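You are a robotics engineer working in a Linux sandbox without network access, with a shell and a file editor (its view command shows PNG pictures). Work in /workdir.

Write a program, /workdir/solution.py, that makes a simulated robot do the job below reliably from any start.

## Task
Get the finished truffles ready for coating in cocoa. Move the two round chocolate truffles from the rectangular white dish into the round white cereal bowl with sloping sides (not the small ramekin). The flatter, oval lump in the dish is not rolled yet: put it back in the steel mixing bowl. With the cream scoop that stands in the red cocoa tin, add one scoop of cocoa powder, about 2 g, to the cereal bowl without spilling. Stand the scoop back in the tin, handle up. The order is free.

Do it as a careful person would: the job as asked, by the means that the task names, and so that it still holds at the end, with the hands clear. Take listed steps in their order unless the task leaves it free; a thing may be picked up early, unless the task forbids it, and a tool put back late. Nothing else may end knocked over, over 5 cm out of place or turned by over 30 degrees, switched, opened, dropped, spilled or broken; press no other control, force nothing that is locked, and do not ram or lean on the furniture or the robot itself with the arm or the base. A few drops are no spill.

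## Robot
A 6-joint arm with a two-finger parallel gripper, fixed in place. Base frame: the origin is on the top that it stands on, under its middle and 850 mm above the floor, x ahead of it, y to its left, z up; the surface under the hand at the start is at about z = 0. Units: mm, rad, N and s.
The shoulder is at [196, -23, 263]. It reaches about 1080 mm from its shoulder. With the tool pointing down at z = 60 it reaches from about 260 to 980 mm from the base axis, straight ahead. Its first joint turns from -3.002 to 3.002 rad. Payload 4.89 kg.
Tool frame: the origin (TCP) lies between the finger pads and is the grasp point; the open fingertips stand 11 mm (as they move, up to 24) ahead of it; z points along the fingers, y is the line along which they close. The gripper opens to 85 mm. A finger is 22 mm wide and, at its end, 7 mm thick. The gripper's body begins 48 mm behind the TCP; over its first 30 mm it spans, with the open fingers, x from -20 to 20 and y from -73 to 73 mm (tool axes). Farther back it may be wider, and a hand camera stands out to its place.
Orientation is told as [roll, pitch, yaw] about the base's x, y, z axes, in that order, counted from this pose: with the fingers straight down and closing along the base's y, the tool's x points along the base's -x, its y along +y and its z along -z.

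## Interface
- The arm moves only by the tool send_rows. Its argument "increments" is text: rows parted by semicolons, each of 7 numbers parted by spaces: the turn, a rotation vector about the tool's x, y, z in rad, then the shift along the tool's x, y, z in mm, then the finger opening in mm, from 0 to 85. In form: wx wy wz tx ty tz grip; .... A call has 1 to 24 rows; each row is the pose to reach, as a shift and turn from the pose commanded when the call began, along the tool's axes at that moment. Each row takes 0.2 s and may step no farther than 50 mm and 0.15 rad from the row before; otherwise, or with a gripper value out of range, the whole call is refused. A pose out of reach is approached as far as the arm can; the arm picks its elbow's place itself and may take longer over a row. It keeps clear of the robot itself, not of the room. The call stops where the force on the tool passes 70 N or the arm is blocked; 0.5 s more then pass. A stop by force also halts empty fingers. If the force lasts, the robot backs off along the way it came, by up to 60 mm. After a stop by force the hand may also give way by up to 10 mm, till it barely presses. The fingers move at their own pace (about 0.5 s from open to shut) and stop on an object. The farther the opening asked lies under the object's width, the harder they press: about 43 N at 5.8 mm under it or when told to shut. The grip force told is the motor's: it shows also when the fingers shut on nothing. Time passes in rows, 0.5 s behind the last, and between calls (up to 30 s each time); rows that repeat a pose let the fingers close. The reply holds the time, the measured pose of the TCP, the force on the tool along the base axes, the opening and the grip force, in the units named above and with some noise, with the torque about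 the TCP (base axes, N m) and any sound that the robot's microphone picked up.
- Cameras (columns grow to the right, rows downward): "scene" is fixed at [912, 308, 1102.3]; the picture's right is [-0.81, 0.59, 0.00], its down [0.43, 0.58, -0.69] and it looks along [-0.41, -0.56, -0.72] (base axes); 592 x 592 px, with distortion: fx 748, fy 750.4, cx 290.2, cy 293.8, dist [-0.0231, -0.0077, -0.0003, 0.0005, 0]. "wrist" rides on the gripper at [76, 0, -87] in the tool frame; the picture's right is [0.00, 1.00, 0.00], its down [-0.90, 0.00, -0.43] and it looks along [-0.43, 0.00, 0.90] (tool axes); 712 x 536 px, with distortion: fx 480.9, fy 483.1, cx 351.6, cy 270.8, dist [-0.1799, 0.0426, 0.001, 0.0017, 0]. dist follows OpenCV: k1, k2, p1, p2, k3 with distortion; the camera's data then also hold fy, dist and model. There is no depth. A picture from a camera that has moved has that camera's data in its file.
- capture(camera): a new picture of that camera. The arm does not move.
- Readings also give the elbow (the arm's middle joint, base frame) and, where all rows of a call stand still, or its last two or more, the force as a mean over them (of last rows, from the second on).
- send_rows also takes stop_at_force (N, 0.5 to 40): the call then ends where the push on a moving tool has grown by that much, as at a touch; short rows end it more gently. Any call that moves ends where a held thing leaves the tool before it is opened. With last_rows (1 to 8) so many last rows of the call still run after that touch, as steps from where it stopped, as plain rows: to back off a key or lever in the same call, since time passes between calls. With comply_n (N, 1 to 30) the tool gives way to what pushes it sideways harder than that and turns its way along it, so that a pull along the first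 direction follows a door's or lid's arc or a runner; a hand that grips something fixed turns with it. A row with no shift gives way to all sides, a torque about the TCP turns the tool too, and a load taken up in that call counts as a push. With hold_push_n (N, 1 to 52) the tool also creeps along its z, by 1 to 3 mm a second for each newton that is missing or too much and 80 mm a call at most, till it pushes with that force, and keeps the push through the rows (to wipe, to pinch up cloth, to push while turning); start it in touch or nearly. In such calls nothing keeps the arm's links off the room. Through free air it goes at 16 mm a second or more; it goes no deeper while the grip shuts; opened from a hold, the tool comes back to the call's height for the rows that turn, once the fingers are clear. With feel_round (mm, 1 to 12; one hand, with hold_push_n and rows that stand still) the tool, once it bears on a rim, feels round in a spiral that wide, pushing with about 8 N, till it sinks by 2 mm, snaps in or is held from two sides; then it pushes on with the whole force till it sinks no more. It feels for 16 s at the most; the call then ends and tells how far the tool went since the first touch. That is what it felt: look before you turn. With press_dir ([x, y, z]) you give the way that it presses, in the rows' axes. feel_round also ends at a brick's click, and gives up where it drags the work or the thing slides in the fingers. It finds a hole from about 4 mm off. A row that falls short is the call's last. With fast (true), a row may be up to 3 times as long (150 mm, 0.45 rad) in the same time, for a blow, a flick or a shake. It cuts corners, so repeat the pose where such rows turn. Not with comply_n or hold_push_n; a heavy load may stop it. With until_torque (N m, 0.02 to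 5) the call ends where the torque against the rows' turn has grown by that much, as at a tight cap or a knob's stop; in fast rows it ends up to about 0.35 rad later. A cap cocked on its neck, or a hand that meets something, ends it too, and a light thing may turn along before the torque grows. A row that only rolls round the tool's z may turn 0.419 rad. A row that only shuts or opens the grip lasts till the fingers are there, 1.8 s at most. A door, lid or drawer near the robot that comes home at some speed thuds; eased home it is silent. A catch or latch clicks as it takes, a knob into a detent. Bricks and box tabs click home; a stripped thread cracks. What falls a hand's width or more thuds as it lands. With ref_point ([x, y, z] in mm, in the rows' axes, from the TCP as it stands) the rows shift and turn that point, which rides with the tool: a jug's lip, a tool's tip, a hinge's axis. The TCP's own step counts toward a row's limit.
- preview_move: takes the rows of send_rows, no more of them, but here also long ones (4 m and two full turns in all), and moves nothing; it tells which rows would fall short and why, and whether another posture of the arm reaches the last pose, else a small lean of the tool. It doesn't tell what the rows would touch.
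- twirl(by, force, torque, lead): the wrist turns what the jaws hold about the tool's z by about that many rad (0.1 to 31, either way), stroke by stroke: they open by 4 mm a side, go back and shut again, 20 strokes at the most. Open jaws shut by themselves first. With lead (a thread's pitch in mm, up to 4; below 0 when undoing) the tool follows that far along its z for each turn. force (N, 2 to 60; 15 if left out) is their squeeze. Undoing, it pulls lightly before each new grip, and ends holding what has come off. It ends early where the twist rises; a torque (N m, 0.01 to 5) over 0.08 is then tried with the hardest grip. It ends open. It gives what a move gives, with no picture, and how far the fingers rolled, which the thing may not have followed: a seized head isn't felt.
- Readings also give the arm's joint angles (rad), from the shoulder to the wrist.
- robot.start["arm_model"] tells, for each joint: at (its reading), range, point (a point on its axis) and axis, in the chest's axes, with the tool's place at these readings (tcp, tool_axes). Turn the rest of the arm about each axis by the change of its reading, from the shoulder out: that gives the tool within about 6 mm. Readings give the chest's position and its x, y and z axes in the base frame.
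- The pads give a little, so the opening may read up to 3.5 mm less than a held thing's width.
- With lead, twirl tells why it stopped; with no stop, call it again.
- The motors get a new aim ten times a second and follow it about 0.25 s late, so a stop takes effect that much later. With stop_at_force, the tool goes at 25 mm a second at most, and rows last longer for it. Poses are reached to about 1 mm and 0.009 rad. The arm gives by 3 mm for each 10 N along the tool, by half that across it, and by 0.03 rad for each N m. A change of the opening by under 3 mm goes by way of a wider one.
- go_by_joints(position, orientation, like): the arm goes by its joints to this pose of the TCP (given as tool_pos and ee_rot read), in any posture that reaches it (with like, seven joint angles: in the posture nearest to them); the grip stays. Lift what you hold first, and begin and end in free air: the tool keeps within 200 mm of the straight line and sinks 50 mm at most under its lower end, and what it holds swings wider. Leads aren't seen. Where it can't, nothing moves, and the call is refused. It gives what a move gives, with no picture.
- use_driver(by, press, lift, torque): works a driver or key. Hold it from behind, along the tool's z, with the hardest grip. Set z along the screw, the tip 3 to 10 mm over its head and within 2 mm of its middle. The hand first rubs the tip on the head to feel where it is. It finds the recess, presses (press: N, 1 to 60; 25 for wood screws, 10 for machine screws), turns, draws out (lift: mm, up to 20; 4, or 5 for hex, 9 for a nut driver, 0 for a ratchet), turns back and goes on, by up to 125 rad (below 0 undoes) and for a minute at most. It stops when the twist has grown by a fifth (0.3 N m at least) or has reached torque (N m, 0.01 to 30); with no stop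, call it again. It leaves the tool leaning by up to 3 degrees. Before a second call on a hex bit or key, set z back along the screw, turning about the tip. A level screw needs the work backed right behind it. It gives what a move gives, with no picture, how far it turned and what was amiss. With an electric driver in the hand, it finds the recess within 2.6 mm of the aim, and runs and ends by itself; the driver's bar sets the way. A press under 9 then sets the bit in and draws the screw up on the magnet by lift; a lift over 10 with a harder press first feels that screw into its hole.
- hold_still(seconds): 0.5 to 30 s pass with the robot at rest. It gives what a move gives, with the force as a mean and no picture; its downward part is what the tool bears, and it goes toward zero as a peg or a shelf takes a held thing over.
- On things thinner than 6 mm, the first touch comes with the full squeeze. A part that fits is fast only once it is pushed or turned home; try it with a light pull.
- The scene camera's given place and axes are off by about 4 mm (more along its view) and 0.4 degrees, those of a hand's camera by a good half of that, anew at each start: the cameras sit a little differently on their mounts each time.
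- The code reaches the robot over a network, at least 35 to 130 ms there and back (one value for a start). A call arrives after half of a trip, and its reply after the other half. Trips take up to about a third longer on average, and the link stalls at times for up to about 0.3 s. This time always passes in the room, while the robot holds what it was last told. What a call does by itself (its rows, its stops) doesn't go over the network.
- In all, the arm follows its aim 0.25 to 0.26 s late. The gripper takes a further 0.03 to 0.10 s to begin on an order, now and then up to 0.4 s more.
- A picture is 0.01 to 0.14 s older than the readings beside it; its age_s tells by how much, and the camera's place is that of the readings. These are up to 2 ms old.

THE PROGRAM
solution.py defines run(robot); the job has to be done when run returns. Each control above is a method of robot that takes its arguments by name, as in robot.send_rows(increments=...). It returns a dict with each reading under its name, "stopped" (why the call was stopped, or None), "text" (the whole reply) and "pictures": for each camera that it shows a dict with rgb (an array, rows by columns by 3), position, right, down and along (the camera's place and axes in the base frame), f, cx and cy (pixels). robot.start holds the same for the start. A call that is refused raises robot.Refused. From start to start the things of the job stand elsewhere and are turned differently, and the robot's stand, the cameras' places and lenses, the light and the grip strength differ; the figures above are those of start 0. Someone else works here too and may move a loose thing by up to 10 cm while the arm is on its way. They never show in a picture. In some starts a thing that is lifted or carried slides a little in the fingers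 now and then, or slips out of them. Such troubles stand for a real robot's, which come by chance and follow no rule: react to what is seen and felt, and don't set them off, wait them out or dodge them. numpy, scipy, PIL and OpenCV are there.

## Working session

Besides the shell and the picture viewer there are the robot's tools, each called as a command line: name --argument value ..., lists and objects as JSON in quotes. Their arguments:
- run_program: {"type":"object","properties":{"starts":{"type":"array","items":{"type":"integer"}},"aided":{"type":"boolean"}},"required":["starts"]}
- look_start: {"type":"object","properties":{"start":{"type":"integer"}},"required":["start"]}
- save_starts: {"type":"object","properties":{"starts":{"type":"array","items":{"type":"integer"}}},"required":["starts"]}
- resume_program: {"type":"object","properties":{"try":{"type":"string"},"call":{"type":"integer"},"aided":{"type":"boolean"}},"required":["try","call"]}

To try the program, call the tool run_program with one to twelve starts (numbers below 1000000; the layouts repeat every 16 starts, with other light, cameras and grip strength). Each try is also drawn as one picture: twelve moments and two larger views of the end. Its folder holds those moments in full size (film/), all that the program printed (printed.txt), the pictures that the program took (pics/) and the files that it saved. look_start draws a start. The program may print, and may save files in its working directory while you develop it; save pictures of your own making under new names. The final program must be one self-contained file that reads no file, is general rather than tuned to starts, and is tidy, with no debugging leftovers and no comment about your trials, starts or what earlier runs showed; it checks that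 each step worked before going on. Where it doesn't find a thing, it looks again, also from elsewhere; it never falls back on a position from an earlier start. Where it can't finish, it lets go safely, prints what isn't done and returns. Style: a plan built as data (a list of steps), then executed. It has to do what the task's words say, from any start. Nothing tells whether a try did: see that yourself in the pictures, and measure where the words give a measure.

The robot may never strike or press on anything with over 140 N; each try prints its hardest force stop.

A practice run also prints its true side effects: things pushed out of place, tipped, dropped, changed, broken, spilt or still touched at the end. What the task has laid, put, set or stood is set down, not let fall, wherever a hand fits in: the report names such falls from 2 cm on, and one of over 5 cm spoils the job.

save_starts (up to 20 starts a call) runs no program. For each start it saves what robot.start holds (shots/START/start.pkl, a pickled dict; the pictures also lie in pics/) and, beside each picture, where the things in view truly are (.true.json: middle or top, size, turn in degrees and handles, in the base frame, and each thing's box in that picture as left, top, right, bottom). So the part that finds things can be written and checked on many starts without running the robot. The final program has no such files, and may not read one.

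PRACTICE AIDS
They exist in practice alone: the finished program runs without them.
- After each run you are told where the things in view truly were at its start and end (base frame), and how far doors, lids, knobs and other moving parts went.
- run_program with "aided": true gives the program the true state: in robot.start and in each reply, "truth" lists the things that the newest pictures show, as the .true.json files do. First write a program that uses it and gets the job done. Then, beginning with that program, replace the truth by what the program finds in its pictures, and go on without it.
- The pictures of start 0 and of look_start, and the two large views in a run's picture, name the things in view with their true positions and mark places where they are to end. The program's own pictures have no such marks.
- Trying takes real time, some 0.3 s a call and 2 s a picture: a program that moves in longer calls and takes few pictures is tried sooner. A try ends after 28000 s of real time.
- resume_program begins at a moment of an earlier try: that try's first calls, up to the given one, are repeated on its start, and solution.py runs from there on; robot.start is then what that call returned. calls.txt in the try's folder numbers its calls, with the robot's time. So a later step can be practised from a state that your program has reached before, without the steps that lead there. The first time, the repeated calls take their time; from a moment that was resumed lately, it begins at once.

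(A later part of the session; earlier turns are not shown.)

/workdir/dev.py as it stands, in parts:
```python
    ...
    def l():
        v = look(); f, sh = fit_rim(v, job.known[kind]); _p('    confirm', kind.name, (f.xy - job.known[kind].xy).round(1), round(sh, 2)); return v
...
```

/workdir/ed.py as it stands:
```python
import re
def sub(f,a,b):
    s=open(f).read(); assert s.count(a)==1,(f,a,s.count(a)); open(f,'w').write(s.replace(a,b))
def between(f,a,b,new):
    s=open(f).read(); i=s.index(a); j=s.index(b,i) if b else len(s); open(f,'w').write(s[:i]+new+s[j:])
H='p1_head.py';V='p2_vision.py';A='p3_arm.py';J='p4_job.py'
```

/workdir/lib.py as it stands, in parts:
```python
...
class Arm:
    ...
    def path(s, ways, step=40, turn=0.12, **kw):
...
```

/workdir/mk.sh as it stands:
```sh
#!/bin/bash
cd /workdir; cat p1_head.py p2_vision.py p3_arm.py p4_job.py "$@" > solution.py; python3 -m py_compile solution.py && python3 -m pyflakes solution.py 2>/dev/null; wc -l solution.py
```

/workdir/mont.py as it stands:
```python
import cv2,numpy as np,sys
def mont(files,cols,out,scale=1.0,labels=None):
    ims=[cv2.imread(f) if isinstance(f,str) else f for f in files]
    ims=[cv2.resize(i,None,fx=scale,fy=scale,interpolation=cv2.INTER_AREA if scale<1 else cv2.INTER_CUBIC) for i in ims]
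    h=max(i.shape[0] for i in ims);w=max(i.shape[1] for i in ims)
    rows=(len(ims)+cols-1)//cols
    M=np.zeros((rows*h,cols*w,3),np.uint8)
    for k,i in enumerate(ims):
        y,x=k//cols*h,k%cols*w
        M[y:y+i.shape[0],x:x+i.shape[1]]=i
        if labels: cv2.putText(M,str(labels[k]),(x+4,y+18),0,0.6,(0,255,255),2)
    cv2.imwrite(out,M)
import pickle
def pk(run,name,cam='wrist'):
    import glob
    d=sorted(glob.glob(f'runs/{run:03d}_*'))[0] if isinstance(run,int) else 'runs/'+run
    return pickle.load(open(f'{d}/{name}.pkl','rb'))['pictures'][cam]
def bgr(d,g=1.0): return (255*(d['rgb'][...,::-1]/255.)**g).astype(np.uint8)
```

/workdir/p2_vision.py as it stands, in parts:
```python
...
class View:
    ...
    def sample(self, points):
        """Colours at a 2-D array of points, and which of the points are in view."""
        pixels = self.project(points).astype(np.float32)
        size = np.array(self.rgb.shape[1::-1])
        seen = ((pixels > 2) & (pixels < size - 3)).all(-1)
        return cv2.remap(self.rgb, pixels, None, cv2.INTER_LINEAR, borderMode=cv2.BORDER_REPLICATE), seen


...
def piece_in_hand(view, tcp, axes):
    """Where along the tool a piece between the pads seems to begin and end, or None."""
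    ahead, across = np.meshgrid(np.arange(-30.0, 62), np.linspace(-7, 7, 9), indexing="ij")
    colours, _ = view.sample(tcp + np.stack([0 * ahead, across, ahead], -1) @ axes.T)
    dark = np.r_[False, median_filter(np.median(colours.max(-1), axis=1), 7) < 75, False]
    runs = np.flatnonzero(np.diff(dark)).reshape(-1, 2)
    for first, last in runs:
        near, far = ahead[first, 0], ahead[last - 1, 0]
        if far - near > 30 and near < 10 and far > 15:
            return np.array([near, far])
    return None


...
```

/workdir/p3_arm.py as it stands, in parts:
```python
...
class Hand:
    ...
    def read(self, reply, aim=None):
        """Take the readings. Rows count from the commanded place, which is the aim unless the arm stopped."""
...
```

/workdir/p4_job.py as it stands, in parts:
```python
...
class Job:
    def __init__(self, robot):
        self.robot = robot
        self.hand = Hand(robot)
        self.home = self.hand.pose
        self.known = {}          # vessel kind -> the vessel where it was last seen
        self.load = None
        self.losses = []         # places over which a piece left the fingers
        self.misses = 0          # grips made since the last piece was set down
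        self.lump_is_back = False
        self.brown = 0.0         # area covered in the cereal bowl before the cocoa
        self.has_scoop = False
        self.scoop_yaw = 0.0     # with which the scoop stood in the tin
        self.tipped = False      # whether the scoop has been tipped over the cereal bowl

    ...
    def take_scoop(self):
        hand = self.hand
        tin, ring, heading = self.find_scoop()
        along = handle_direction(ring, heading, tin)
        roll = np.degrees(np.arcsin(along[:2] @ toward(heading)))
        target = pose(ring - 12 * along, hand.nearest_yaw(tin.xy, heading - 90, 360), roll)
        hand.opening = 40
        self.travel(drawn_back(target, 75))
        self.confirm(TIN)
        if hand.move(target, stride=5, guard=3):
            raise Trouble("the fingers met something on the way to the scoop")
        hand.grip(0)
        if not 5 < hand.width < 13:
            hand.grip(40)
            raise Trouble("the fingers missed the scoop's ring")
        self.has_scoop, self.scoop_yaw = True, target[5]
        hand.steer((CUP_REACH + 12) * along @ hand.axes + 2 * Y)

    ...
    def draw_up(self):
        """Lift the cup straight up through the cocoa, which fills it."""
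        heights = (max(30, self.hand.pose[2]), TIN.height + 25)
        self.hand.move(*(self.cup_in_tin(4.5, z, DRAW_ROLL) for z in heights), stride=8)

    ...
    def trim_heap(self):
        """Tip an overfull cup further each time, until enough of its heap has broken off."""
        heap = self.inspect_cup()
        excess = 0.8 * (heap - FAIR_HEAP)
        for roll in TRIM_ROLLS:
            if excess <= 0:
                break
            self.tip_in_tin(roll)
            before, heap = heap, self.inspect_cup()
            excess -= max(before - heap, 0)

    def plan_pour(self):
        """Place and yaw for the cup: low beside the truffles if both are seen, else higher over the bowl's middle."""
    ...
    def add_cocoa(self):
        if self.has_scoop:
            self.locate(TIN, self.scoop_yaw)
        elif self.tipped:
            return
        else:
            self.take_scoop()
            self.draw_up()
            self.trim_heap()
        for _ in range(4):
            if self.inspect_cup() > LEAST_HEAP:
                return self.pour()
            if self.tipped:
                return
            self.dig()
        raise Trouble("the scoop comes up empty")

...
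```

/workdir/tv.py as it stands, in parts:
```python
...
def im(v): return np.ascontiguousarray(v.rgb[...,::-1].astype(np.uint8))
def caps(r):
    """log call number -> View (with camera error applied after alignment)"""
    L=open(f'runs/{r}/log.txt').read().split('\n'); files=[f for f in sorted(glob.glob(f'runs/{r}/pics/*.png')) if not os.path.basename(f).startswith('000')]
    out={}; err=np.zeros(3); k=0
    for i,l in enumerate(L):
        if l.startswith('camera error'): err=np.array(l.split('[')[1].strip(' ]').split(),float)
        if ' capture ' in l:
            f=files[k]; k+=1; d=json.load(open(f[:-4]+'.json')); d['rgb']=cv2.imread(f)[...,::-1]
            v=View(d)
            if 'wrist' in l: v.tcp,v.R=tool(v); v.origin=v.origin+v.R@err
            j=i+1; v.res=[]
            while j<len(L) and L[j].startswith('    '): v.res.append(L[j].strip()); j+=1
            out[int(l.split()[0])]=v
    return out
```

```bash
cd /workdir && cat > t50.py <<'E'
from tv import *
from mont import mont
C=caps('042_start318')
ks=[k for k,v in C.items() if any('piece_in_hand' in r for r in v.res)]
for k in ks: print(k,C[k].res, np.percentile(C[k].rgb.max(-1),[5,25,50,75,95]))
mont([im(C[k]) for k in ks[:6]],3,'v/a.png',0.7,ks[:6])
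E
python3 t50.py
```

```text
14 ['piece_in_hand None'] [ 43. 117. 181. 249. 255.]
24 ['piece_in_hand [-18.  16.]'] [ 43. 116. 181. 246. 255.]
26 ['piece_in_hand [-11.  54.]'] [ 38. 101. 170. 235. 255.]
29 ['piece_in_hand [-9. 59.]'] [ 36. 118. 177. 233. 255.]
31 ['find_vessel mixing bowl [ 317.8 -592.8] s0.977', 'piece_in_hand [-7. 61.]'] [ 44. 111. 159. 197. 255.]
33 ['piece_in_hand [-7. 61.]'] [ 36.  80. 125. 151. 254.]
41 ['find_vessel mixing bowl [ 317.2 -599. ] s0.992', 'piece_in_hand None'] [ 44. 115. 153. 195. 255.]
48 ['piece_in_hand [-12.  50.]'] [ 42. 135. 191. 254. 255.]
50 ['piece_in_hand [-30.  42.]'] [ 40. 106. 181. 247. 255.]
53 ['piece_in_hand [-8. 41.]'] [ 35. 138. 178. 244. 255.]
57 ['confirm cereal bowl [ 0.1 -0.1] 0.89', 'piece_in_hand [-9. 41.]'] [ 25. 142. 231. 255. 255.]
73 ['piece_in_hand [-12.  40.]'] [ 43. 198. 221. 254. 255.]
75 ['piece_in_hand [-9. 42.]'] [ 43. 162. 196. 225. 255.]
78 ['piece_in_hand [-8. 44.]'] [ 22. 129. 207. 254. 255.]
82 ['confirm cereal bowl [-0.1 -0.2] 0.85', 'piece_in_hand [-8. 44.]'] [ 31. 143. 212. 255. 255.]
```

View /workdir/v/a.png

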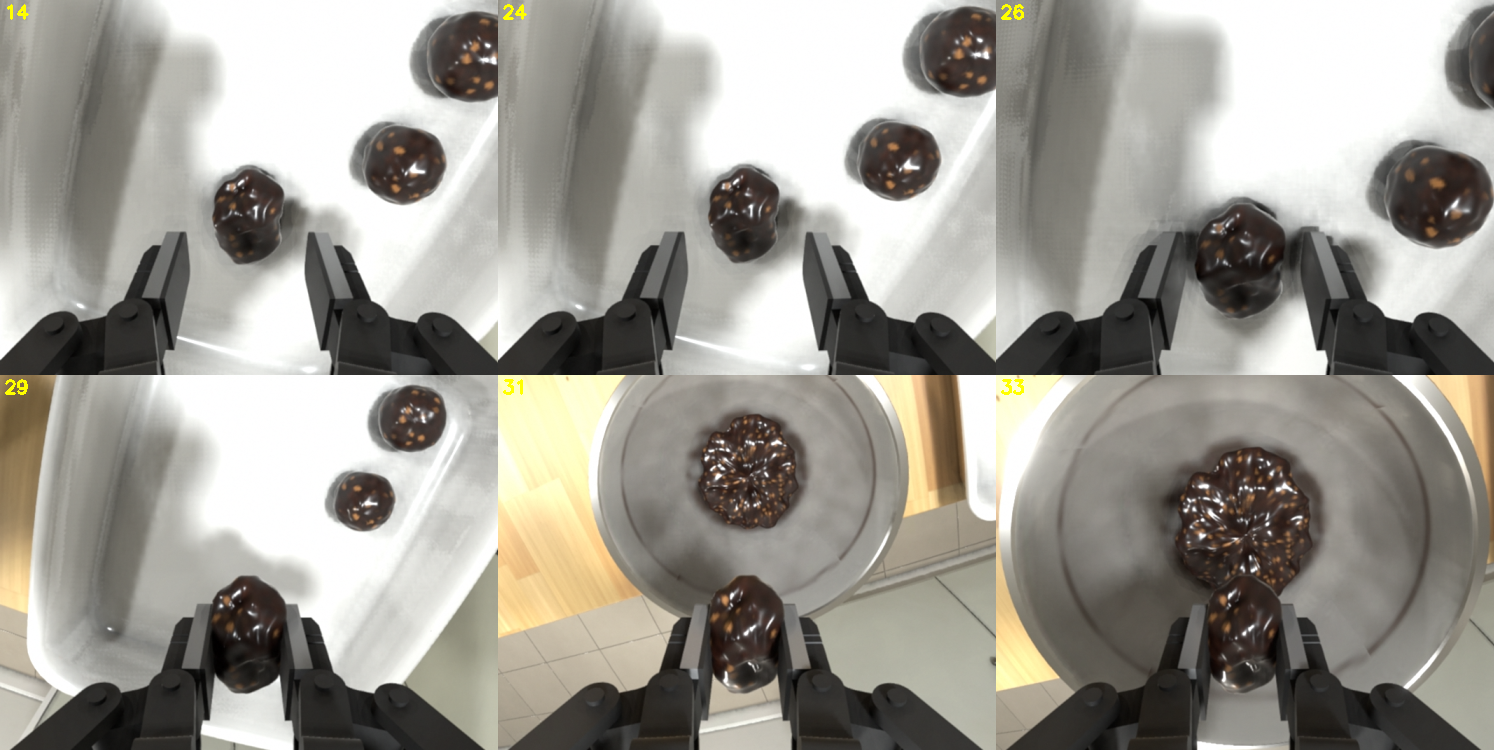

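```bash
cd /workdir && cat > t51.py <<'E'
from tv import *
import pickle
# gather all in-hand samples of recent runs
out=[]
for r in sorted(glob.glob('runs/0[34]*_start*')):
    n=int(os.path.basename(r)[:3])
    if n<36 or not os.path.exists(r+'/log.txt'): continue
    try: C=caps(os.path.basename(r))
    except Exception as e: continue
    L=open(r+'/log.txt').read().split('\n')
    for k,v in C.items():
        for res in v.res:
            if res.startswith('piece_in_hand'):
                # which kind: look at previous/next rows
                i=[j for j,l in enumerate(L) if l.startswith(f'{k} capture')][0]
                nxt=[l for l in L[i+1:i+6] if l[:1].isdigit() and 'rows' in l]
                prv=[l for l in L[:i] if l[:1].isdigit() and 'rows' in l][-1]
                tcp=v.tcp.copy()
                early = bool(nxt) and ' 4 ' in prv[prv.index('rows'):]+' ' and ' 4 ' in nxt[0][nxt[0].index('rows'):]+' '
                early = early or (' 4 ' in prv[prv.index('rows'):]+' ' and res.endswith('None') and v.tcp[2]>50)
                if early: tcp=tcp+34*v.R[:,2]
                ahead, across = np.meshgrid(np.arange(-30.0, 62), np.linspace(-7, 7, 9), indexing="ij")
                col,_=v.sample(tcp + np.stack([0 * ahead, across, ahead], -1) @ v.R.T)
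                out.append((os.path.basename(r),k,res,early,col.astype(np.uint8),np.percentile(v.rgb.max(-1),[5,50,90])))
pickle.dump(out,open('v/inhand.pkl','wb')); print(len(out), sum(o[2].endswith('None') for o in out))
for o in out:
    if o[0]=='042_start318' and o[1] in (14,24): print(np.median(o[4].max(-1),1).astype(int)); print(np.percentile(o[4].max(-1),25,axis=1).astype(int))
E
python3 t51.py
```

```text
1040 70
[182 184 183 181 177 173 174 170 170 172 143 126  97  69  60  57  56  54
  47  41  39  38  39  42  44  48  48  43  43  44  39  46  53  54  51  50
  49  51  52  50  49  48  47  46  47  54  74  97  79  79  73  69  69  64
  59  56  55  55  56  57  56  55  55  57  65  69  67  65  69  62  56  67
  64  57  53  50  54  58  58  57  57  60  65  70  61  61  61  66  64  67
  67  68]
[181 180 176 177 173 173 170 168 161 153 139  84  70  58  52  51  51  46
  42  40  32  28  27  29  34  35  34  35  34  34  39  37  44  42  48  46
  42  43  47  48  47  45  45  44  44  49  57  66  57  57  62  55  52  52
  53  54  54  51  53  53  54  50  51  53  53  54  59  63  60  57  55  52
  49  46  42  46  49  51  55  56  55  56  57  57  58  57  59  61  61  63
  64  66]
[181 183 182 181 178 176 175 174 169 168 164 139 124  80  66  70  54  59
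  56  49  40  39  37  39  39  44  45  42  42  42  43  42  49  53  52  51
  53  50  50  50  49  50  48  49  49  52  59  61  73  75  90  84  68  66
  71  72  71  67  58  57  57  56  56  55  55  61  67  69  72  65  61  58
  56  55  55  53  53  53  56  57  57  57  56  59  59  61  62  63  63  63
  64  64]
[180 180 176 174 176 172 171 170 168 164 156 132  84  68  55  54  52  47
  46  43  39  33  32  33  33  33  33  33  32  32  34  41  37  42  45  46
  43  45  47  49  47  49  47  45  42  42  43  60  63  70  61  63  63  63
  59  55  53  51  52  51  52  51  51  53  54  55  58  59  58  58  55  56
  51  47  44  46  49  47  52  52  52  52  55  56  56  58  59  60  62  63
  63  64]
```

```bash
cd /workdir && cat > t52.py <<'E'
import pickle,numpy as np
from scipy.ndimage import median_filter
D=pickle.load(open('v/inhand.pkl','rb'))
ahead=np.arange(-30.0,62)
def ext(col,q,thr,w=7):
    dark=np.r_[False,median_filter(np.percentile(col.max(-1),q,axis=1),w)<thr,False]
    for a,b in np.flatnonzero(np.diff(dark)).reshape(-1,2):
        n,f=ahead[a],ahead[b-1]
        if f-n>30 and n<10 and f>15: return (n,f)
# margin: lowest threshold that finds a piece
for q in (50,30,25):
    pos=[];neg=[]
    for r,k,res,early,col,p in D:
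        t=next((t for t in range(10,256,2) if ext(col,q,t)),256)
        (neg if res.endswith('None') else pos).append((t,r,k,early,int(p[1]),int(p[2])))
    pos.sort(reverse=True);neg.sort()
    print(q,'pos',pos[:8]);print('   neg',neg[:14])
E
python3 t52.py
```

```text
50 pos [(74, '042_start318', 31, False, 159, 255), (72, '041_start204', 144, False, 142, 221), (68, '042_start318', 73, True, 221, 255), (68, '042_start318', 33, False, 125, 179), (64, '041_start205', 178, False, 149, 214), (64, '041_start205', 92, False, 160, 212), (62, '042_start318', 78, False, 207, 255), (62, '042_start318', 75, False, 196, 255)]
   neg [(76, '042_start318', 14, np.True_, 181, 255), (90, '038_start215', 33, False, 103, 179), (90, '039_start215', 33, False, 102, 178), (100, '038_start207', 31, False, 115, 193), (100, '039_start207', 31, False, 115, 193), (100, '041_start207', 31, False, 114, 193), (102, '037_start300', 31, False, 101, 176), (102, '041_start200', 31, False, 108, 186), (104, '037_start302', 31, False, 111, 189), (104, '041_start202', 30, False, 104, 182), (104, '042_start316', 33, False, 108, 190), (106, '041_start210', 31, False, 111, 190), (108, '037_start306', 31, False, 122, 207), (108, '037_start307', 38, False, 108, 189)]
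30 pos [(66, '042_start318', 31, False, 159, 255), (60, '042_start318', 73, True, 221, 255), (58, '042_start318', 33, False, 125, 179), (56, '042_start318', 24, True, 181, 255), (54, '041_start205', 141, False, 171, 227), (54, '041_start205', 67, False, 177, 228), (52, '042_start318', 75, False, 196, 255), (52, '042_start318', 48, True, 191, 255)]
   neg [(60, '042_start318', 14, np.True_, 181, 255), (88, '039_start215', 33, False, 102, 178), (90, '038_start215', 33, False, 103, 179), (98, '037_start300', 31, False, 101, 176), (98, '038_start207', 31, False, 115, 193), (98, '041_start207', 31, False, 114, 193), (98, '041_start210', 31, False, 111, 190), (100, '039_start207', 31, False, 115, 193), (102, '041_start200', 31, False, 108, 186), (102, '041_start202', 30, False, 104, 182), (102, '042_start316', 33, False, 108, 190), (104, '037_start302', 31, False, 111, 189), (106, '037_start306', 31, False, 122, 207), (106, '038_start206', 30, False, 114, 196)]
25 pos [(66, '042_start318', 31, False, 159, 255), (58, '042_start318', 33, False, 125, 179), (56, '042_start318', 73, True, 221, 255), (56, '042_start318', 24, True, 181, 255), (54, '041_start205', 141, False, 171, 227), (52, '042_start318', 75, False, 196, 255), (52, '042_start318', 48, True, 191, 255), (52, '041_start209', 124, False, 150, 222)]
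   neg [(58, '042_start318', 14, np.True_, 181, 255), (88, '038_start215', 33, False, 103, 179), (88, '039_start215', 33, False, 102, 178), (98, '037_start300', 31, False, 101, 176), (98, '038_start207', 31, False, 115, 193), (98, '041_start207', 31, False, 114, 193), (98, '041_start210', 31, False, 111, 190), (100, '039_start207', 31, False, 115, 193), (102, '041_start200', 31, False, 108, 186), (102, '041_start202', 30, False, 104, 182), (102, '042_start316', 33, False, 108, 190), (104, '037_start302', 31, False, 111, 189), (106, '037_start306', 31, False, 122, 207), (106, '038_start206', 30, False, 114, 196)]
```

```bash
cd /workdir && python3 - <<'E'
from ed import *
sub(V,"median_filter(np.median(colours.max(-1), axis=1), 7) < 75","median_filter(np.percentile(colours.max(-1), 25, axis=1), 7) < 75")
E
sed -n '/== add a scoop/,$p' runs/042_start316/log.txt | cut -c1-170
```

```text
== add a scoop of cocoa to the cereal bowl
94 164.8 [539.6, -118.3, 271.0] [  0.2   0.1 -56.6] c 50.0 w 50.5 0.0 F [0.3, 0.2, 0.5] rows 13  
95 capture wrist
    find_vessel cocoa tin [529.8 -99.1] s1.006
    find_ring [492.37 -98.96 169.46] 0.14 0.55
96 169.1 [471.1, -99.2, 255.8] [-0.3  0.1  0.1] c 85.0 w 85.1 0.1 F [-1.2, 0.1, -0.2] rows 10  
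97 capture wrist
    confirm cocoa tin [0.7 0.1] 0.95
    find_ring [492.37 -98.94 168.89] 0.35 0.77
98 175.9 [470.2, -100.1, 253.3] [ 15.2   0.4 -90. ] c 40.0 w 39.8 0.0 F [-0.9, -0.2, -0.1] rows 15  
99 capture wrist
    confirm cocoa tin [ 0.3 -0.2] 0.95
100 180.3 [489.0, -100.5, 181.1] [ 14.9   0.  -89.4] c 40.0 w 39.8 0.0 F [0.2, -0.4, 0.3] rows 18 3 
101 181.9 [489.0, -100.5, 181.4] [ 15.    0.  -89.4] c 0.0 w 8.5 40.3 F [0.1, -0.5, 1.2] rows 3  
102 187.0 [500.9, -97.3, 330.9] [ 11.9   0.  -89.9] c 0.0 w 8.5 41.3 F [0.0, -0.8, -0.4] rows 22  
103 188.4 [480.2, -90.4, 335.7] [ 14.7   0.2 -89.4] c 0.0 w 8.5 40.5 F [-0.6, 0.2, 0.0] rows 4  
104 capture wrist
    confirm cocoa tin [1.3 6.7] 0.94
105 189.9 [480.2, -90.4, 335.6] [ 14.7   0.2 -89.4] c 0.0 w 8.5 40.4 F [-0.2, 0.2, -0.6] rows 3  
106 191.3 [479.8, -89.6, 355.9] [ 14.7   0.2 -89.4] c 0.0 w 8.5 41.0 F [1.3, 0.0, -0.7] rows 4  
107 193.2 [448.2, -99.5, 338.4] [ 29.9   0.1 -89.7] c 0.0 w 8.5 41.0 F [-0.1, 0.2, -0.2] rows 6  
108 capture wrist
    find_vessel cocoa tin [531.6 -92.1] s1.005
109 195.4 [480.5, -84.3, 335.9] [ 15.4   0.4 -89.3] c 0.0 w 8.5 40.5 F [0.1, -0.1, -0.9] rows 7  
110 capture wrist
    confirm cocoa tin [-0.5  0. ] 0.98
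    find_cup [  1.11   1.13 162.01]
    heap_on_cup 162.75
111 197.9 [453.5, -91.4, 340.4] [ 29.8  -0.5 -89.9] c 0.0 w 8.5 41.0 F [0.9, 0.3, 0.2] rows 8  
112 202.2 [628.6, -372.1, 336.5] [ 30.4  -0.7 -29.6] c 0.0 w 8.5 40.9 F [0.2, -0.4, -0.2] rows 18  
113 capture wrist
    find_vessel cereal bowl [ 670.5 -301.6] s1.001
    find_pieces ([ 664.2 -284.1] 35.0x32.8 a-9 s0.24) ([ 676.4 -317.7] 32.0x29.8 a45 s0.34)
114 205.9 [611.4, -381.5, 255.0] [ 29.9  -0.1 -29.1] c 0.0 w 8.5 40.6 F [-0.4, 0.4, 0.3] rows 10  
115 capture wrist
    confirm cereal bowl [0.1 0.2] 0.89
116 209.5 [610.7, -380.8, 199.0] [ 29.8  -0.1 -29.6] c 0.0 w 8.5 40.9 F [-0.7, 0.8, 0.7] rows 14 2 
117 capture wrist
    confirm cereal bowl [ 0.2 -0.2] 0.8
118 212.1 [650.2, -311.0, 223.6] [  0.2  -0.4 -29.1] c 0.0 w 8.5 40.9 F [-0.3, -1.1, -1.1] rows 9  
119 capture wrist
    confirm cereal bowl [0.6 0.6] 0.88
120 215.4 [705.4, -209.3, 174.9] [-44.9  -0.3 -29. ] c 0.0 w 8.5 41.0 F [0.0, -0.3, -0.3] rows 12  
122 capture wrist
    heap_on_cup 0.0
123 222.1 [610.8, -379.7, 341.0] [ 29.7  -0.4 -29.3] c 0.0 w 8.5 40.5 F [0.1, 0.6, -1.0] rows 24  
== stand the scoop back in the tin
124 226.4 [448.2, -91.8, 338.5] [ 30.   -0.4 -90.2] c 0.0 w 8.5 41.2 F [0.1, 0.8, 0.4] rows 18  
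125 capture wrist
    find_vessel cocoa tin [531.4 -92.1] s1.002
126 228.6 [480.8, -82.2, 335.7] [ 15.1  -0.1 -89.7] c 0.0 w 8.5 40.7 F [0.1, 0.7, 0.0] rows 7  
127 capture wrist
    confirm cocoa tin [-0.3  0.1] 0.97
    find_cup [  1.5    1.08 162.01]
    heap_on_cup 0.0
128 230.3 [489.1, -91.7, 332.3] [ 14.   -0.7 -89.7] c 0.0 w 8.5 41.0 F [0.1, 0.2, 0.2] rows 4  
129 234.1 [496.4, -92.1, 268.3] [ 14.   -0.7 -89.7] c 0.0 w 8.5 40.4 F [0.2, 0.7, -0.4] rows 16 3 
130 capture wrist
    confirm cocoa tin [-0.1 -0.3] 0.94
131 238.8 [495.7, -92.1, 182.4] [ 14.3  -0.6 -89.5] c 0.0 w 8.5 40.6 F [0.6, 0.0, 1.8] rows 20 3 stopped in row 19: the force on the tool changed by as much as was asked;
132 capture wrist
    confirm cocoa tin [ 2.2 -5.2] 0.88
133 240.4 [495.7, -92.1, 182.4] [ 14.3  -0.6 -89.5] c 30.0 w 30.3 0.1 F [0.2, -0.2, 0.4] rows 3  
134 242.7 [478.7, -91.1, 254.5] [ 14.3  -0.6 -89.5] c 30.0 w 30.3 0.1 F [-0.4, -0.1, -0.4] rows 8  
135 244.3 [478.7, -91.1, 254.4] [ 14.3  -0.6 -89.5] c 85.0 w 85.1 0.0 F [0.5, -0.3, -1.1] rows 3  
136 246.4 [539.6, -103.6, 269.2] [ -0.2   0.2 -55.1] c 85.0 w 85.1 0.1 F [0.8, 0.3, -0.7] rows 7  
137 capture wrist
    find_vessel cocoa tin [530.8 -94.2] s1.024
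    find_ring [508.35 -78.8  171.46] -42.84 0.55
138 249.7 [481.4, -59.8, 255.8] [ -0.3   0.  -34.3] c 85.0 w 85.1 0.0 F [-0.9, -0.3, 0.1] rows 5  
139 capture wrist
    confirm cocoa tin [ 1.1 -0.7] 0.9
    find_ring [492.52 -94.78 172.32] 1.84 0.6
140 254.7 [471.1, -95.3, 255.3] [ 0.1 -0.2  0.8] c 85.0 w 85.1 0.0 F [-0.2, 0.1, 0.2] rows 7  
141 capture wrist
    confirm cocoa tin [ 2.  -0.2] 0.88
    find_ring [493.39 -96.06 170.03] 0.62 0.74
== see the cocoa in the cereal bowl
142 261.0 [674.6, -312.5, 199.1] [  0.2  -0.2 -69.3] c 85.0 w 85.1 0.0 F [0.3, -0.3, 0.2] rows 14  
143 capture wrist
    find_vessel cereal bowl [ 670.9 -300.7] s1.002
    brown_area 2392.75
== take the hand clear
144 264.7 [419.5, -383.4, 356.0] [-0.1  0.3  0.2] c 85.0 w 85.1 0.1 F [0.3, -0.4, -0.2] rows 14  
```

View /workdir/runs/042_start316/film.png

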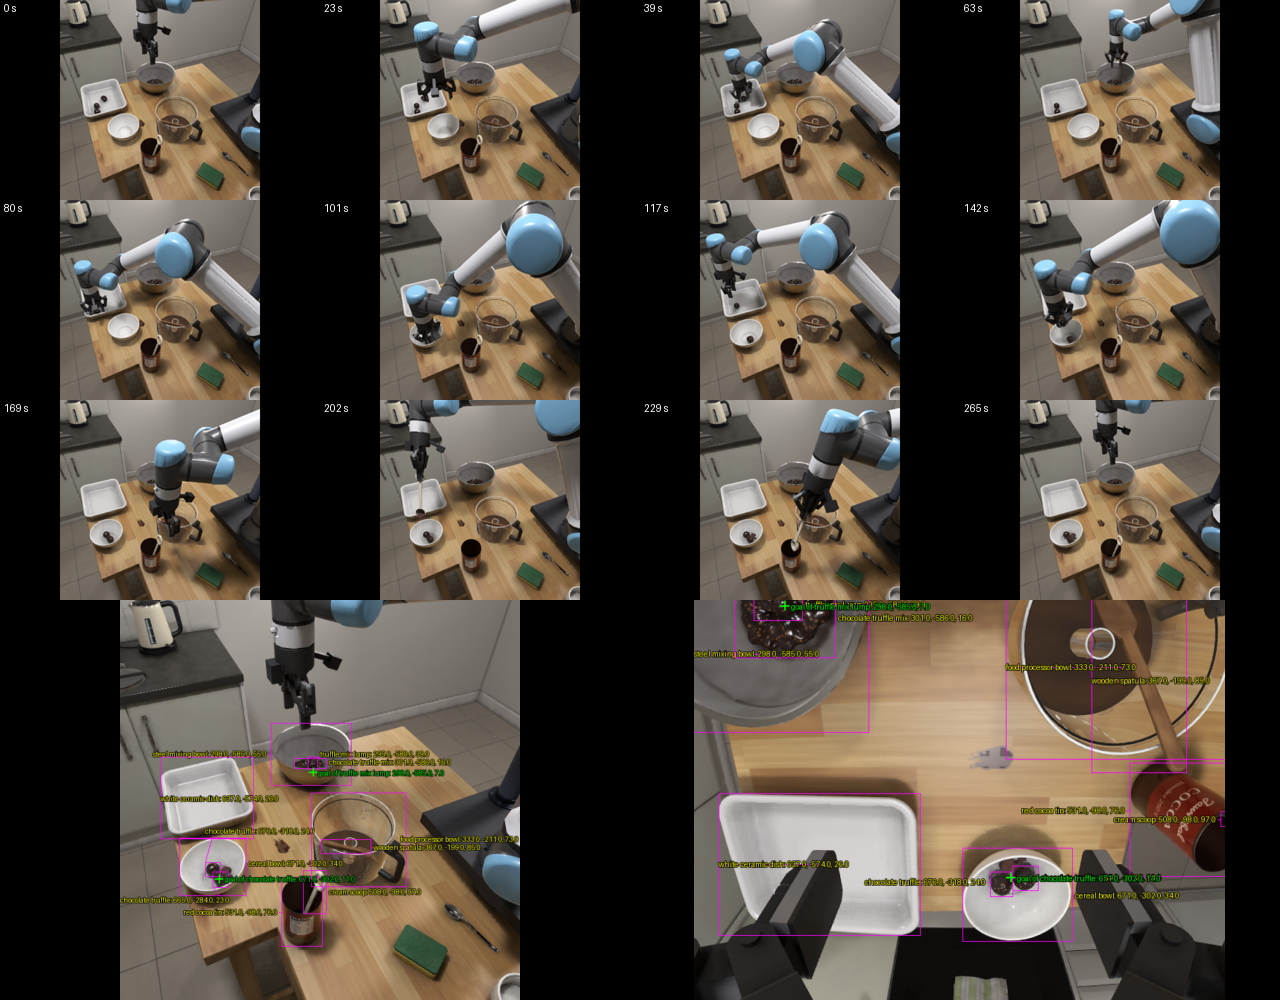

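```bash
cd /workdir && python3 - <<'E'
from ed import *
sub(J,"""        self.tipped = False      # whether""","""        self.trimmed = False     # whether the heap on the scoop has been brought down to size
        self.tipped = False      # whether""")
sub(J,"""        self.has_scoop, self.scoop_yaw = True, target[5]
""","""        self.has_scoop, self.trimmed, self.scoop_yaw = True, False, target[5]
""")
sub(J,"""            excess -= max(before - heap, 0)
""","""            excess -= max(before - heap, 0)
        self.trimmed = True
""")
sub(J,"""            self.draw_up()
            self.trim_heap()
""","""            self.draw_up()
        if not self.trimmed:
            self.trim_heap()
""")
E
./mk.sh dev.py
```

```text
1181 solution.py
```

run_program --starts '[324,325,326,327,328,329,330,331,332,333,334,335]'

```text
start 324: the program ran to its end; ended at 256 s after 152 calls; force stops 0; side effects: none; picture: runs/043_start324/film.png
truly, at the start (base frame, mm): chocolate truffle middle [688.0, -437.0, 20.0]; cereal bowl middle [634.0, -244.0, 34.0], turned -19.0 degrees; chocolate truffle middle [683.0, -487.0, 21.0]; truffle mix lump middle [633.0, -536.0, 16.0]; steel mixing bowl middle [161.0, -498.0, 55.0], turned -23.0 degrees; cream scoop middle [507.0, -50.0, 96.0], turned 180.0 degrees; red cocoa tin middle [530.0, -50.0, 74.0], turned -90.0 degrees; chocolate truffle mix middle [164.0, -496.0, 17.0]
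truly, at the end (base frame, mm): chocolate truffle middle [631.0, -229.0, 23.0]; cereal bowl middle [634.0, -244.0, 34.0], turned -19.0 degrees; chocolate truffle middle [638.0, -264.0, 24.0]; truffle mix lump middle [146.0, -495.0, 38.0]; steel mixing bowl middle [161.0, -498.0, 55.0], turned -23.0 degrees; cream scoop middle [507.0, -48.0, 99.0], turned 178.0 degrees; red cocoa tin middle [530.0, -50.0, 74.0], turned -90.0 degrees; chocolate truffle mix middle [164.0, -496.0, 16.0]
All done.

start 325: the program ran to its end; ended at 243 s after 140 calls; force stops 0; side effects: none; picture: runs/043_start325/film.png
truly, at the start (base frame, mm): chocolate truffle middle [688.0, -437.0, 20.0]; cereal bowl middle [647.0, -232.0, 34.0], turned 53.0 degrees; chocolate truffle middle [683.0, -487.0, 21.0]; truffle mix lump middle [633.0, -536.0, 16.0]; steel mixing bowl middle [304.0, -524.0, 55.0], turned 94.0 degrees; cream scoop middle [507.0, -50.0, 96.0], turned 180.0 degrees; red cocoa tin middle [530.0, -50.0, 74.0], turned -90.0 degrees; cocoa tin top [530.0, -50.0, 4.0], turned -90.0 degrees; wooden spatula middle [367.0, -149.0, 85.0], turned 10.0 degrees; chocolate truffle mix middle [301.0, -522.0, 17.0]; food processor bowl middle [333.0, -161.0, 73.0], turned -155.0 degrees; white ceramic dish middle [637.0, -524.0, 26.0], turned -91.0 degrees
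truly, at the end (base frame, mm): chocolate truffle middle [642.0, -215.0, 23.0]; cereal bowl middle [647.0, -232.0, 34.0], turned 53.0 degrees; chocolate truffle middle [652.0, -250.0, 24.0]; truffle mix lump middle [302.0, -526.0, 40.0]; steel mixing bowl middle [304.0, -524.0, 55.0], turned 94.0 degrees; cream scoop middle [508.0, -51.0, 99.0], turned -177.0 degrees; red cocoa tin middle [530.0, -50.0, 74.0], turned -90.0 degrees; cocoa tin top [530.0, -50.0, 4.0], turned -90.0 degrees; wooden spatula middle [367.0, -149.0, 85.0], turned 10.0 degrees; chocolate truffle mix middle [301.0, -523.0, 16.0]; food processor bowl middle [333.0, -161.0, 73.0], turned -155.0 degrees; white ceramic dish middle [637.0, -524.0, 26.0], turned -91.0 degrees
All done.

start 326: the program ran to its end; ended at 231 s after 134 calls; force stops 0; side effects: none; picture: runs/043_start326/film.png
truly, at the start (base frame, mm): chocolate truffle middle [688.0, -487.0, 20.0]; cereal bowl middle [662.0, -291.0, 34.0], turned -153.0 degrees; chocolate truffle middle [683.0, -537.0, 21.0]; truffle mix lump middle [633.0, -586.0, 16.0]; steel mixing bowl middle [161.0, -523.0, 55.0], turned 172.0 degrees; cream scoop middle [507.0, -100.0, 96.0], turned 180.0 degrees; red cocoa tin middle [530.0, -100.0, 74.0], turned -90.0 degrees; chocolate truffle mix middle [159.0, -525.0, 17.0]; food processor bowl middle [333.0, -211.0, 73.0], turned -155.0 degrees; wooden spatula middle [367.0, -199.0, 85.0], turned 10.0 degrees
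truly, at the end (base frame, mm): chocolate truffle middle [667.0, -303.0, 23.0]; cereal bowl middle [662.0, -291.0, 34.0], turned -153.0 degrees; chocolate truffle middle [655.0, -273.0, 24.0]; truffle mix lump middle [176.0, -538.0, 37.0]; steel mixing bowl middle [161.0, -523.0, 55.0], turned 172.0 degrees; cream scoop middle [507.0, -101.0, 96.0], turned -180.0 degrees; red cocoa tin middle [530.0, -100.0, 74.0], turned -90.0 degrees; chocolate truffle mix middle [159.0, -525.0, 16.0]; food processor bowl middle [333.0, -211.0, 73.0], turned -155.0 degrees; wooden spatula middle [367.0, -199.0, 85.0], turned 10.0 degrees
All done.

start 327: the program ran to its end; ended at 247 s after 147 calls; force stops 0; side effects: none; picture: runs/043_start327/film.png
truly, at the start (base frame, mm): chocolate truffle middle [688.0, -488.0, 20.0]; cereal bowl middle [589.0, -316.0, 34.0], turned -106.0 degrees; chocolate truffle middle [683.0, -538.0, 21.0]; truffle mix lump middle [633.0, -586.0, 16.0]; steel mixing bowl middle [169.0, -560.0, 55.0], turned 145.0 degrees; cream scoop middle [507.0, -100.0, 96.0], turned 180.0 degrees; red cocoa tin middle [530.0, -100.0, 74.0], turned -90.0 degrees; sponge middle [330.0, 50.0, 16.0]; ramekin middle [220.0, 210.0, 23.0], turned -90.0 degrees; wooden spatula middle [366.0, -199.0, 85.0], turned 10.0 degrees; kitchen scale tare button middle [334.0, 355.0, 19.0], slid to -0.0 (shut 0.0, open 2.0); teaspoon middle [190.0, 50.0, 7.0], turned -75.0 degrees
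truly, at the end (base frame, mm): chocolate truffle middle [595.0, -332.0, 23.0]; cereal bowl middle [589.0, -316.0, 34.0], turned -106.0 degrees; chocolate truffle middle [583.0, -301.0, 24.0]; truffle mix lump middle [168.0, -556.0, 39.0]; steel mixing bowl middle [169.0, -560.0, 55.0], turned 145.0 degrees; cream scoop middle [508.0, -101.0, 99.0], turned -179.0 degrees; red cocoa tin middle [530.0, -100.0, 74.0], turned -90.0 degrees; sponge middle [330.0, 50.0, 16.0]; ramekin middle [220.0, 210.0, 23.0], turned -90.0 degrees; wooden spatula middle [366.0, -199.0, 85.0], turned 10.0 degrees; kitchen scale tare button middle [334.0, 355.0, 19.0], slid to -0.0 (shut 0.0, open 2.0); teaspoon middle [190.0, 50.0, 7.0], turned -75.0 degrees
truly, parts that move: kitchen scale tare button slides from 0 (shut) to 2 (open) mm: -0 at the start, -0 to -0 on the way, -0 at the end
All done.

start 328: the program ran to its end; ended at 269 s after 152 calls; force stops 0; side effects: none; picture: runs/043_start328/film.png
truly, at the start (base frame, mm): chocolate truffle middle [688.0, -537.0, 20.0]; cereal bowl middle [612.0, -327.0, 34.0], turned -156.0 degrees; chocolate truffle middle [683.0, -587.0, 21.0]; truffle mix lump middle [633.0, -636.0, 16.0]; steel mixing bowl middle [247.0, -613.0, 55.0], turned 6.0 degrees; cream scoop middle [507.0, -150.0, 96.0], turned 180.0 degrees; red cocoa tin middle [530.0, -150.0, 74.0], turned -90.0 degrees; sponge middle [330.0, 0.0, 16.0]
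truly, at the end (base frame, mm): chocolate truffle middle [618.0, -342.0, 23.0]; cereal bowl middle [612.0, -327.0, 34.0], turned -156.0 degrees; chocolate truffle middle [606.0, -309.0, 24.0]; truffle mix lump middle [238.0, -613.0, 37.0]; steel mixing bowl middle [247.0, -613.0, 55.0], turned 6.0 degrees; cream scoop middle [507.0, -152.0, 99.0], turned -179.0 degrees; red cocoa tin middle [530.0, -150.0, 74.0], turned -90.0 degrees; sponge middle [330.0, 0.0, 16.0]
All done.

start 329: the program ran to its end; ended at 254 s after 152 calls; force stops 0; side effects: none; picture: runs/043_start329/film.png
truly, at the start (base frame, mm): chocolate truffle middle [688.0, -487.0, 20.0]; cereal bowl middle [635.0, -264.0, 34.0], turned -164.0 degrees; chocolate truffle middle [683.0, -537.0, 21.0]; truffle mix lump middle [633.0, -586.0, 16.0]; steel mixing bowl middle [320.0, -583.0, 55.0], turned 89.0 degrees; cream scoop middle [507.0, -100.0, 96.0], turned 180.0 degrees; red cocoa tin middle [530.0, -100.0, 74.0], turned -90.0 degrees; cocoa tin top [530.0, -100.0, 4.0], turned -90.0 degrees; wooden spatula middle [367.0, -199.0, 85.0], turned 10.0 degrees; food processor bowl middle [333.0, -211.0, 73.0], turned -155.0 degrees; sponge middle [330.0, 50.0, 16.0]
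truly, at the end (base frame, mm): chocolate truffle middle [632.0, -249.0, 23.0]; cereal bowl middle [636.0, -264.0, 34.0], turned -163.0 degrees; chocolate truffle middle [641.0, -284.0, 24.0]; truffle mix lump middle [319.0, -594.0, 37.0]; steel mixing bowl middle [320.0, -583.0, 55.0], turned 89.0 degrees; cream scoop middle [508.0, -100.0, 99.0], turned 178.0 degrees; red cocoa tin middle [530.0, -100.0, 74.0], turned -90.0 degrees; wooden spatula middle [367.0, -199.0, 85.0], turned 10.0 degrees; food processor bowl middle [333.0, -211.0, 73.0], turned -155.0 degrees; sponge middle [330.0, 50.0, 16.0]
All done.

start 330: the program ran to its end; ended at 286 s after 172 calls; force stops 0; side effects: none; picture: runs/043_start330/film.png
truly, at the start (base frame, mm): chocolate truffle middle [688.0, -538.0, 20.0]; cereal bowl middle [615.0, -355.0, 34.0], turned 13.0 degrees; chocolate truffle middle [683.0, -588.0, 21.0]; truffle mix lump middle [633.0, -636.0, 16.0]; steel mixing bowl middle [283.0, -599.0, 55.0], turned 97.0 degrees; cream scoop middle [507.0, -150.0, 96.0], turned 180.0 degrees; red cocoa tin middle [530.0, -150.0, 74.0], turned -90.0 degrees; sponge middle [330.0, 0.0, 16.0]; wooden spatula middle [366.0, -249.0, 85.0], turned 10.0 degrees
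truly, at the end (base frame, mm): chocolate truffle middle [620.0, -372.0, 23.0]; cereal bowl middle [617.0, -355.0, 34.0], turned 14.0 degrees; chocolate truffle middle [615.0, -338.0, 24.0]; truffle mix lump middle [287.0, -606.0, 38.0]; steel mixing bowl middle [283.0, -599.0, 55.0], turned 97.0 degrees; cream scoop middle [508.0, -152.0, 99.0], turned 179.0 degrees; red cocoa tin middle [530.0, -150.0, 74.0], turned -90.0 degrees; sponge middle [330.0, 0.0, 16.0]; wooden spatula middle [366.0, -249.0, 85.0], turned 10.0 degrees
All done.

start 331: the program ran to its end; ended at 225 s after 134 calls; force stops 0; side effects: none; picture: runs/043_start331/film.png
truly, at the start (base frame, mm): chocolate truffle middle [688.0, -438.0, 20.0]; cereal bowl middle [667.0, -243.0, 34.0], turned 84.0 degrees; chocolate truffle middle [683.0, -488.0, 21.0]; truffle mix lump middle [633.0, -536.0, 16.0]; steel mixing bowl middle [285.0, -509.0, 55.0], turned -75.0 degrees; cream scoop middle [507.0, -50.0, 96.0], turned 180.0 degrees; red cocoa tin middle [530.0, -50.0, 74.0], turned -90.0 degrees; wooden spatula middle [366.0, -149.0, 85.0], turned 10.0 degrees
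truly, at the end (base frame, mm): chocolate truffle middle [673.0, -261.0, 23.0]; cereal bowl middle [667.0, -244.0, 34.0], turned 84.0 degrees; chocolate truffle middle [662.0, -229.0, 24.0]; truffle mix lump middle [286.0, -503.0, 40.0]; steel mixing bowl middle [285.0, -509.0, 55.0], turned -75.0 degrees; cream scoop middle [509.0, -49.0, 99.0], turned -178.0 degrees; red cocoa tin middle [530.0, -50.0, 74.0], turned -90.0 degrees; wooden spatula middle [366.0, -149.0, 85.0], turned 10.0 degrees
All done.

start 332: the program ran to its end; ended at 233 s after 138 calls; force stops 0; side effects: none; picture: runs/043_start332/film.png
truly, at the start (base frame, mm): chocolate truffle middle [688.0, -487.0, 20.0]; cereal bowl middle [587.0, -306.0, 34.0], turned -104.0 degrees; chocolate truffle middle [683.0, -537.0, 21.0]; truffle mix lump middle [633.0, -586.0, 16.0]; steel mixing bowl middle [298.0, -585.0, 55.0], turned -70.0 degrees; cream scoop middle [507.0, -100.0, 96.0], turned 180.0 degrees; red cocoa tin middle [530.0, -100.0, 74.0], turned -90.0 degrees; wooden spatula middle [367.0, -199.0, 85.0], turned 10.0 degrees; food processor bowl middle [333.0, -211.0, 73.0], turned -155.0 degrees
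truly, at the end (base frame, mm): chocolate truffle middle [582.0, -288.0, 23.0]; cereal bowl middle [587.0, -306.0, 34.0], turned -105.0 degrees; chocolate truffle middle [591.0, -321.0, 24.0]; truffle mix lump middle [301.0, -588.0, 40.0]; steel mixing bowl middle [298.0, -585.0, 55.0], turned -70.0 degrees; cream scoop middle [507.0, -100.0, 99.0], turned 180.0 degrees; red cocoa tin middle [530.0, -100.0, 74.0], turned -90.0 degrees; wooden spatula middle [367.0, -199.0, 85.0], turned 10.0 degrees; food processor bowl middle [333.0, -211.0, 73.0], turned -155.0 degrees
All done.

start 333: the program ran to its end; ended at 249 s after 143 calls; force stops 0; side effects: none; picture: runs/043_start333/film.png
truly, at the start (base frame, mm): chocolate truffle middle [688.0, -487.0, 20.0]; cereal bowl middle [597.0, -264.0, 34.0], turned 133.0 degrees; chocolate truffle middle [683.0, -537.0, 21.0]; truffle mix lump middle [633.0, -586.0, 16.0]; steel mixing bowl middle [313.0, -552.0, 55.0], turned -67.0 degrees; cream scoop middle [507.0, -100.0, 96.0], turned 180.0 degrees; red cocoa tin middle [530.0, -100.0, 74.0], turned -90.0 degrees; wooden spatula middle [367.0, -199.0, 85.0], turned 10.0 degrees; food processor bowl middle [333.0, -211.0, 73.0], turned -155.0 degrees; chocolate truffle mix middle [316.0, -553.0, 17.0]
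truly, at the end (base frame, mm): chocolate truffle middle [601.0, -278.0, 23.0]; cereal bowl middle [597.0, -264.0, 34.0], turned 133.0 degrees; chocolate truffle middle [590.0, -247.0, 24.0]; truffle mix lump middle [310.0, -549.0, 41.0]; steel mixing bowl middle [313.0, -552.0, 55.0], turned -67.0 degrees; cream scoop middle [508.0, -99.0, 99.0], turned -178.0 degrees; red cocoa tin middle [530.0, -100.0, 74.0], turned -90.0 degrees; wooden spatula middle [367.0, -199.0, 85.0], turned 10.0 degrees; food processor bowl middle [333.0, -211.0, 73.0], turned -155.0 degrees; chocolate truffle mix middle [316.0, -553.0, 16.0]
All done.

start 334: the program ran to its end; ended at 254 s after 151 calls; force stops 0; side effects: none; picture: runs/043_start334/film.png
truly, at the start (base frame, mm): chocolate truffle middle [688.0, -487.0, 20.0]; cereal bowl middle [571.0, -263.0, 34.0], turned 99.0 degrees; chocolate truffle middle [683.0, -537.0, 21.0]; truffle mix lump middle [633.0, -586.0, 16.0]; steel mixing bowl middle [316.0, -599.0, 55.0], turned -101.0 degrees; cream scoop middle [507.0, -100.0, 96.0], turned 180.0 degrees; red cocoa tin middle [530.0, -100.0, 74.0], turned -90.0 degrees; food processor bowl middle [333.0, -211.0, 73.0], turned -155.0 degrees; wooden spatula middle [367.0, -199.0, 85.0], turned 10.0 degrees
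truly, at the end (base frame, mm): chocolate truffle middle [577.0, -277.0, 23.0]; cereal bowl middle [571.0, -263.0, 34.0], turned 99.0 degrees; chocolate truffle middle [564.0, -246.0, 24.0]; truffle mix lump middle [318.0, -614.0, 37.0]; steel mixing bowl middle [316.0, -599.0, 55.0], turned -101.0 degrees; cream scoop middle [507.0, -101.0, 99.0], turned 180.0 degrees; red cocoa tin middle [529.0, -100.0, 74.0], turned -90.0 degrees; food processor bowl middle [333.0, -211.0, 73.0], turned -155.0 degrees; wooden spatula middle [367.0, -199.0, 85.0], turned 10.0 degrees; chocolate truffle mix middle [318.0, -601.0, 16.0]
All done.

start 335: the program ran to its end; ended at 239 s after 133 calls; force stops 0; side effects: none; picture: runs/043_start335/film.png
truly, at the start (base frame, mm): chocolate truffle middle [688.0, -487.0, 20.0]; cereal bowl middle [647.0, -324.0, 34.0], turned -80.0 degrees; chocolate truffle middle [683.0, -537.0, 21.0]; truffle mix lump middle [633.0, -586.0, 16.0]; steel mixing bowl middle [165.0, -553.0, 55.0], turned 97.0 degrees; cream scoop middle [507.0, -100.0, 96.0], turned 180.0 degrees; red cocoa tin middle [530.0, -100.0, 74.0], turned -90.0 degrees; cocoa tin top [530.0, -100.0, 4.0], turned -90.0 degrees; wooden spatula middle [367.0, -199.0, 85.0], turned 10.0 degrees; food processor bowl middle [333.0, -211.0, 73.0], turned -155.0 degrees; chocolate truffle mix middle [162.0, -552.0, 17.0]
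truly, at the end (base frame, mm): chocolate truffle middle [641.0, -307.0, 23.0]; cereal bowl middle [647.0, -324.0, 34.0], turned -80.0 degrees; chocolate truffle middle [653.0, -341.0, 24.0]; truffle mix lump middle [165.0, -567.0, 38.0]; steel mixing bowl middle [165.0, -553.0, 55.0], turned 97.0 degrees; cream scoop middle [508.0, -100.0, 97.0], turned 180.0 degrees; red cocoa tin middle [530.0, -100.0, 74.0], turned -90.0 degrees; cocoa tin top [530.0, -100.0, 4.0], turned -90.0 degrees; wooden spatula middle [367.0, -199.0, 85.0], turned 10.0 degrees; food processor bowl middle [333.0, -211.0, 73.0], turned -155.0 degrees; chocolate truffle mix middle [162.0, -552.0, 16.0]
All done.
```

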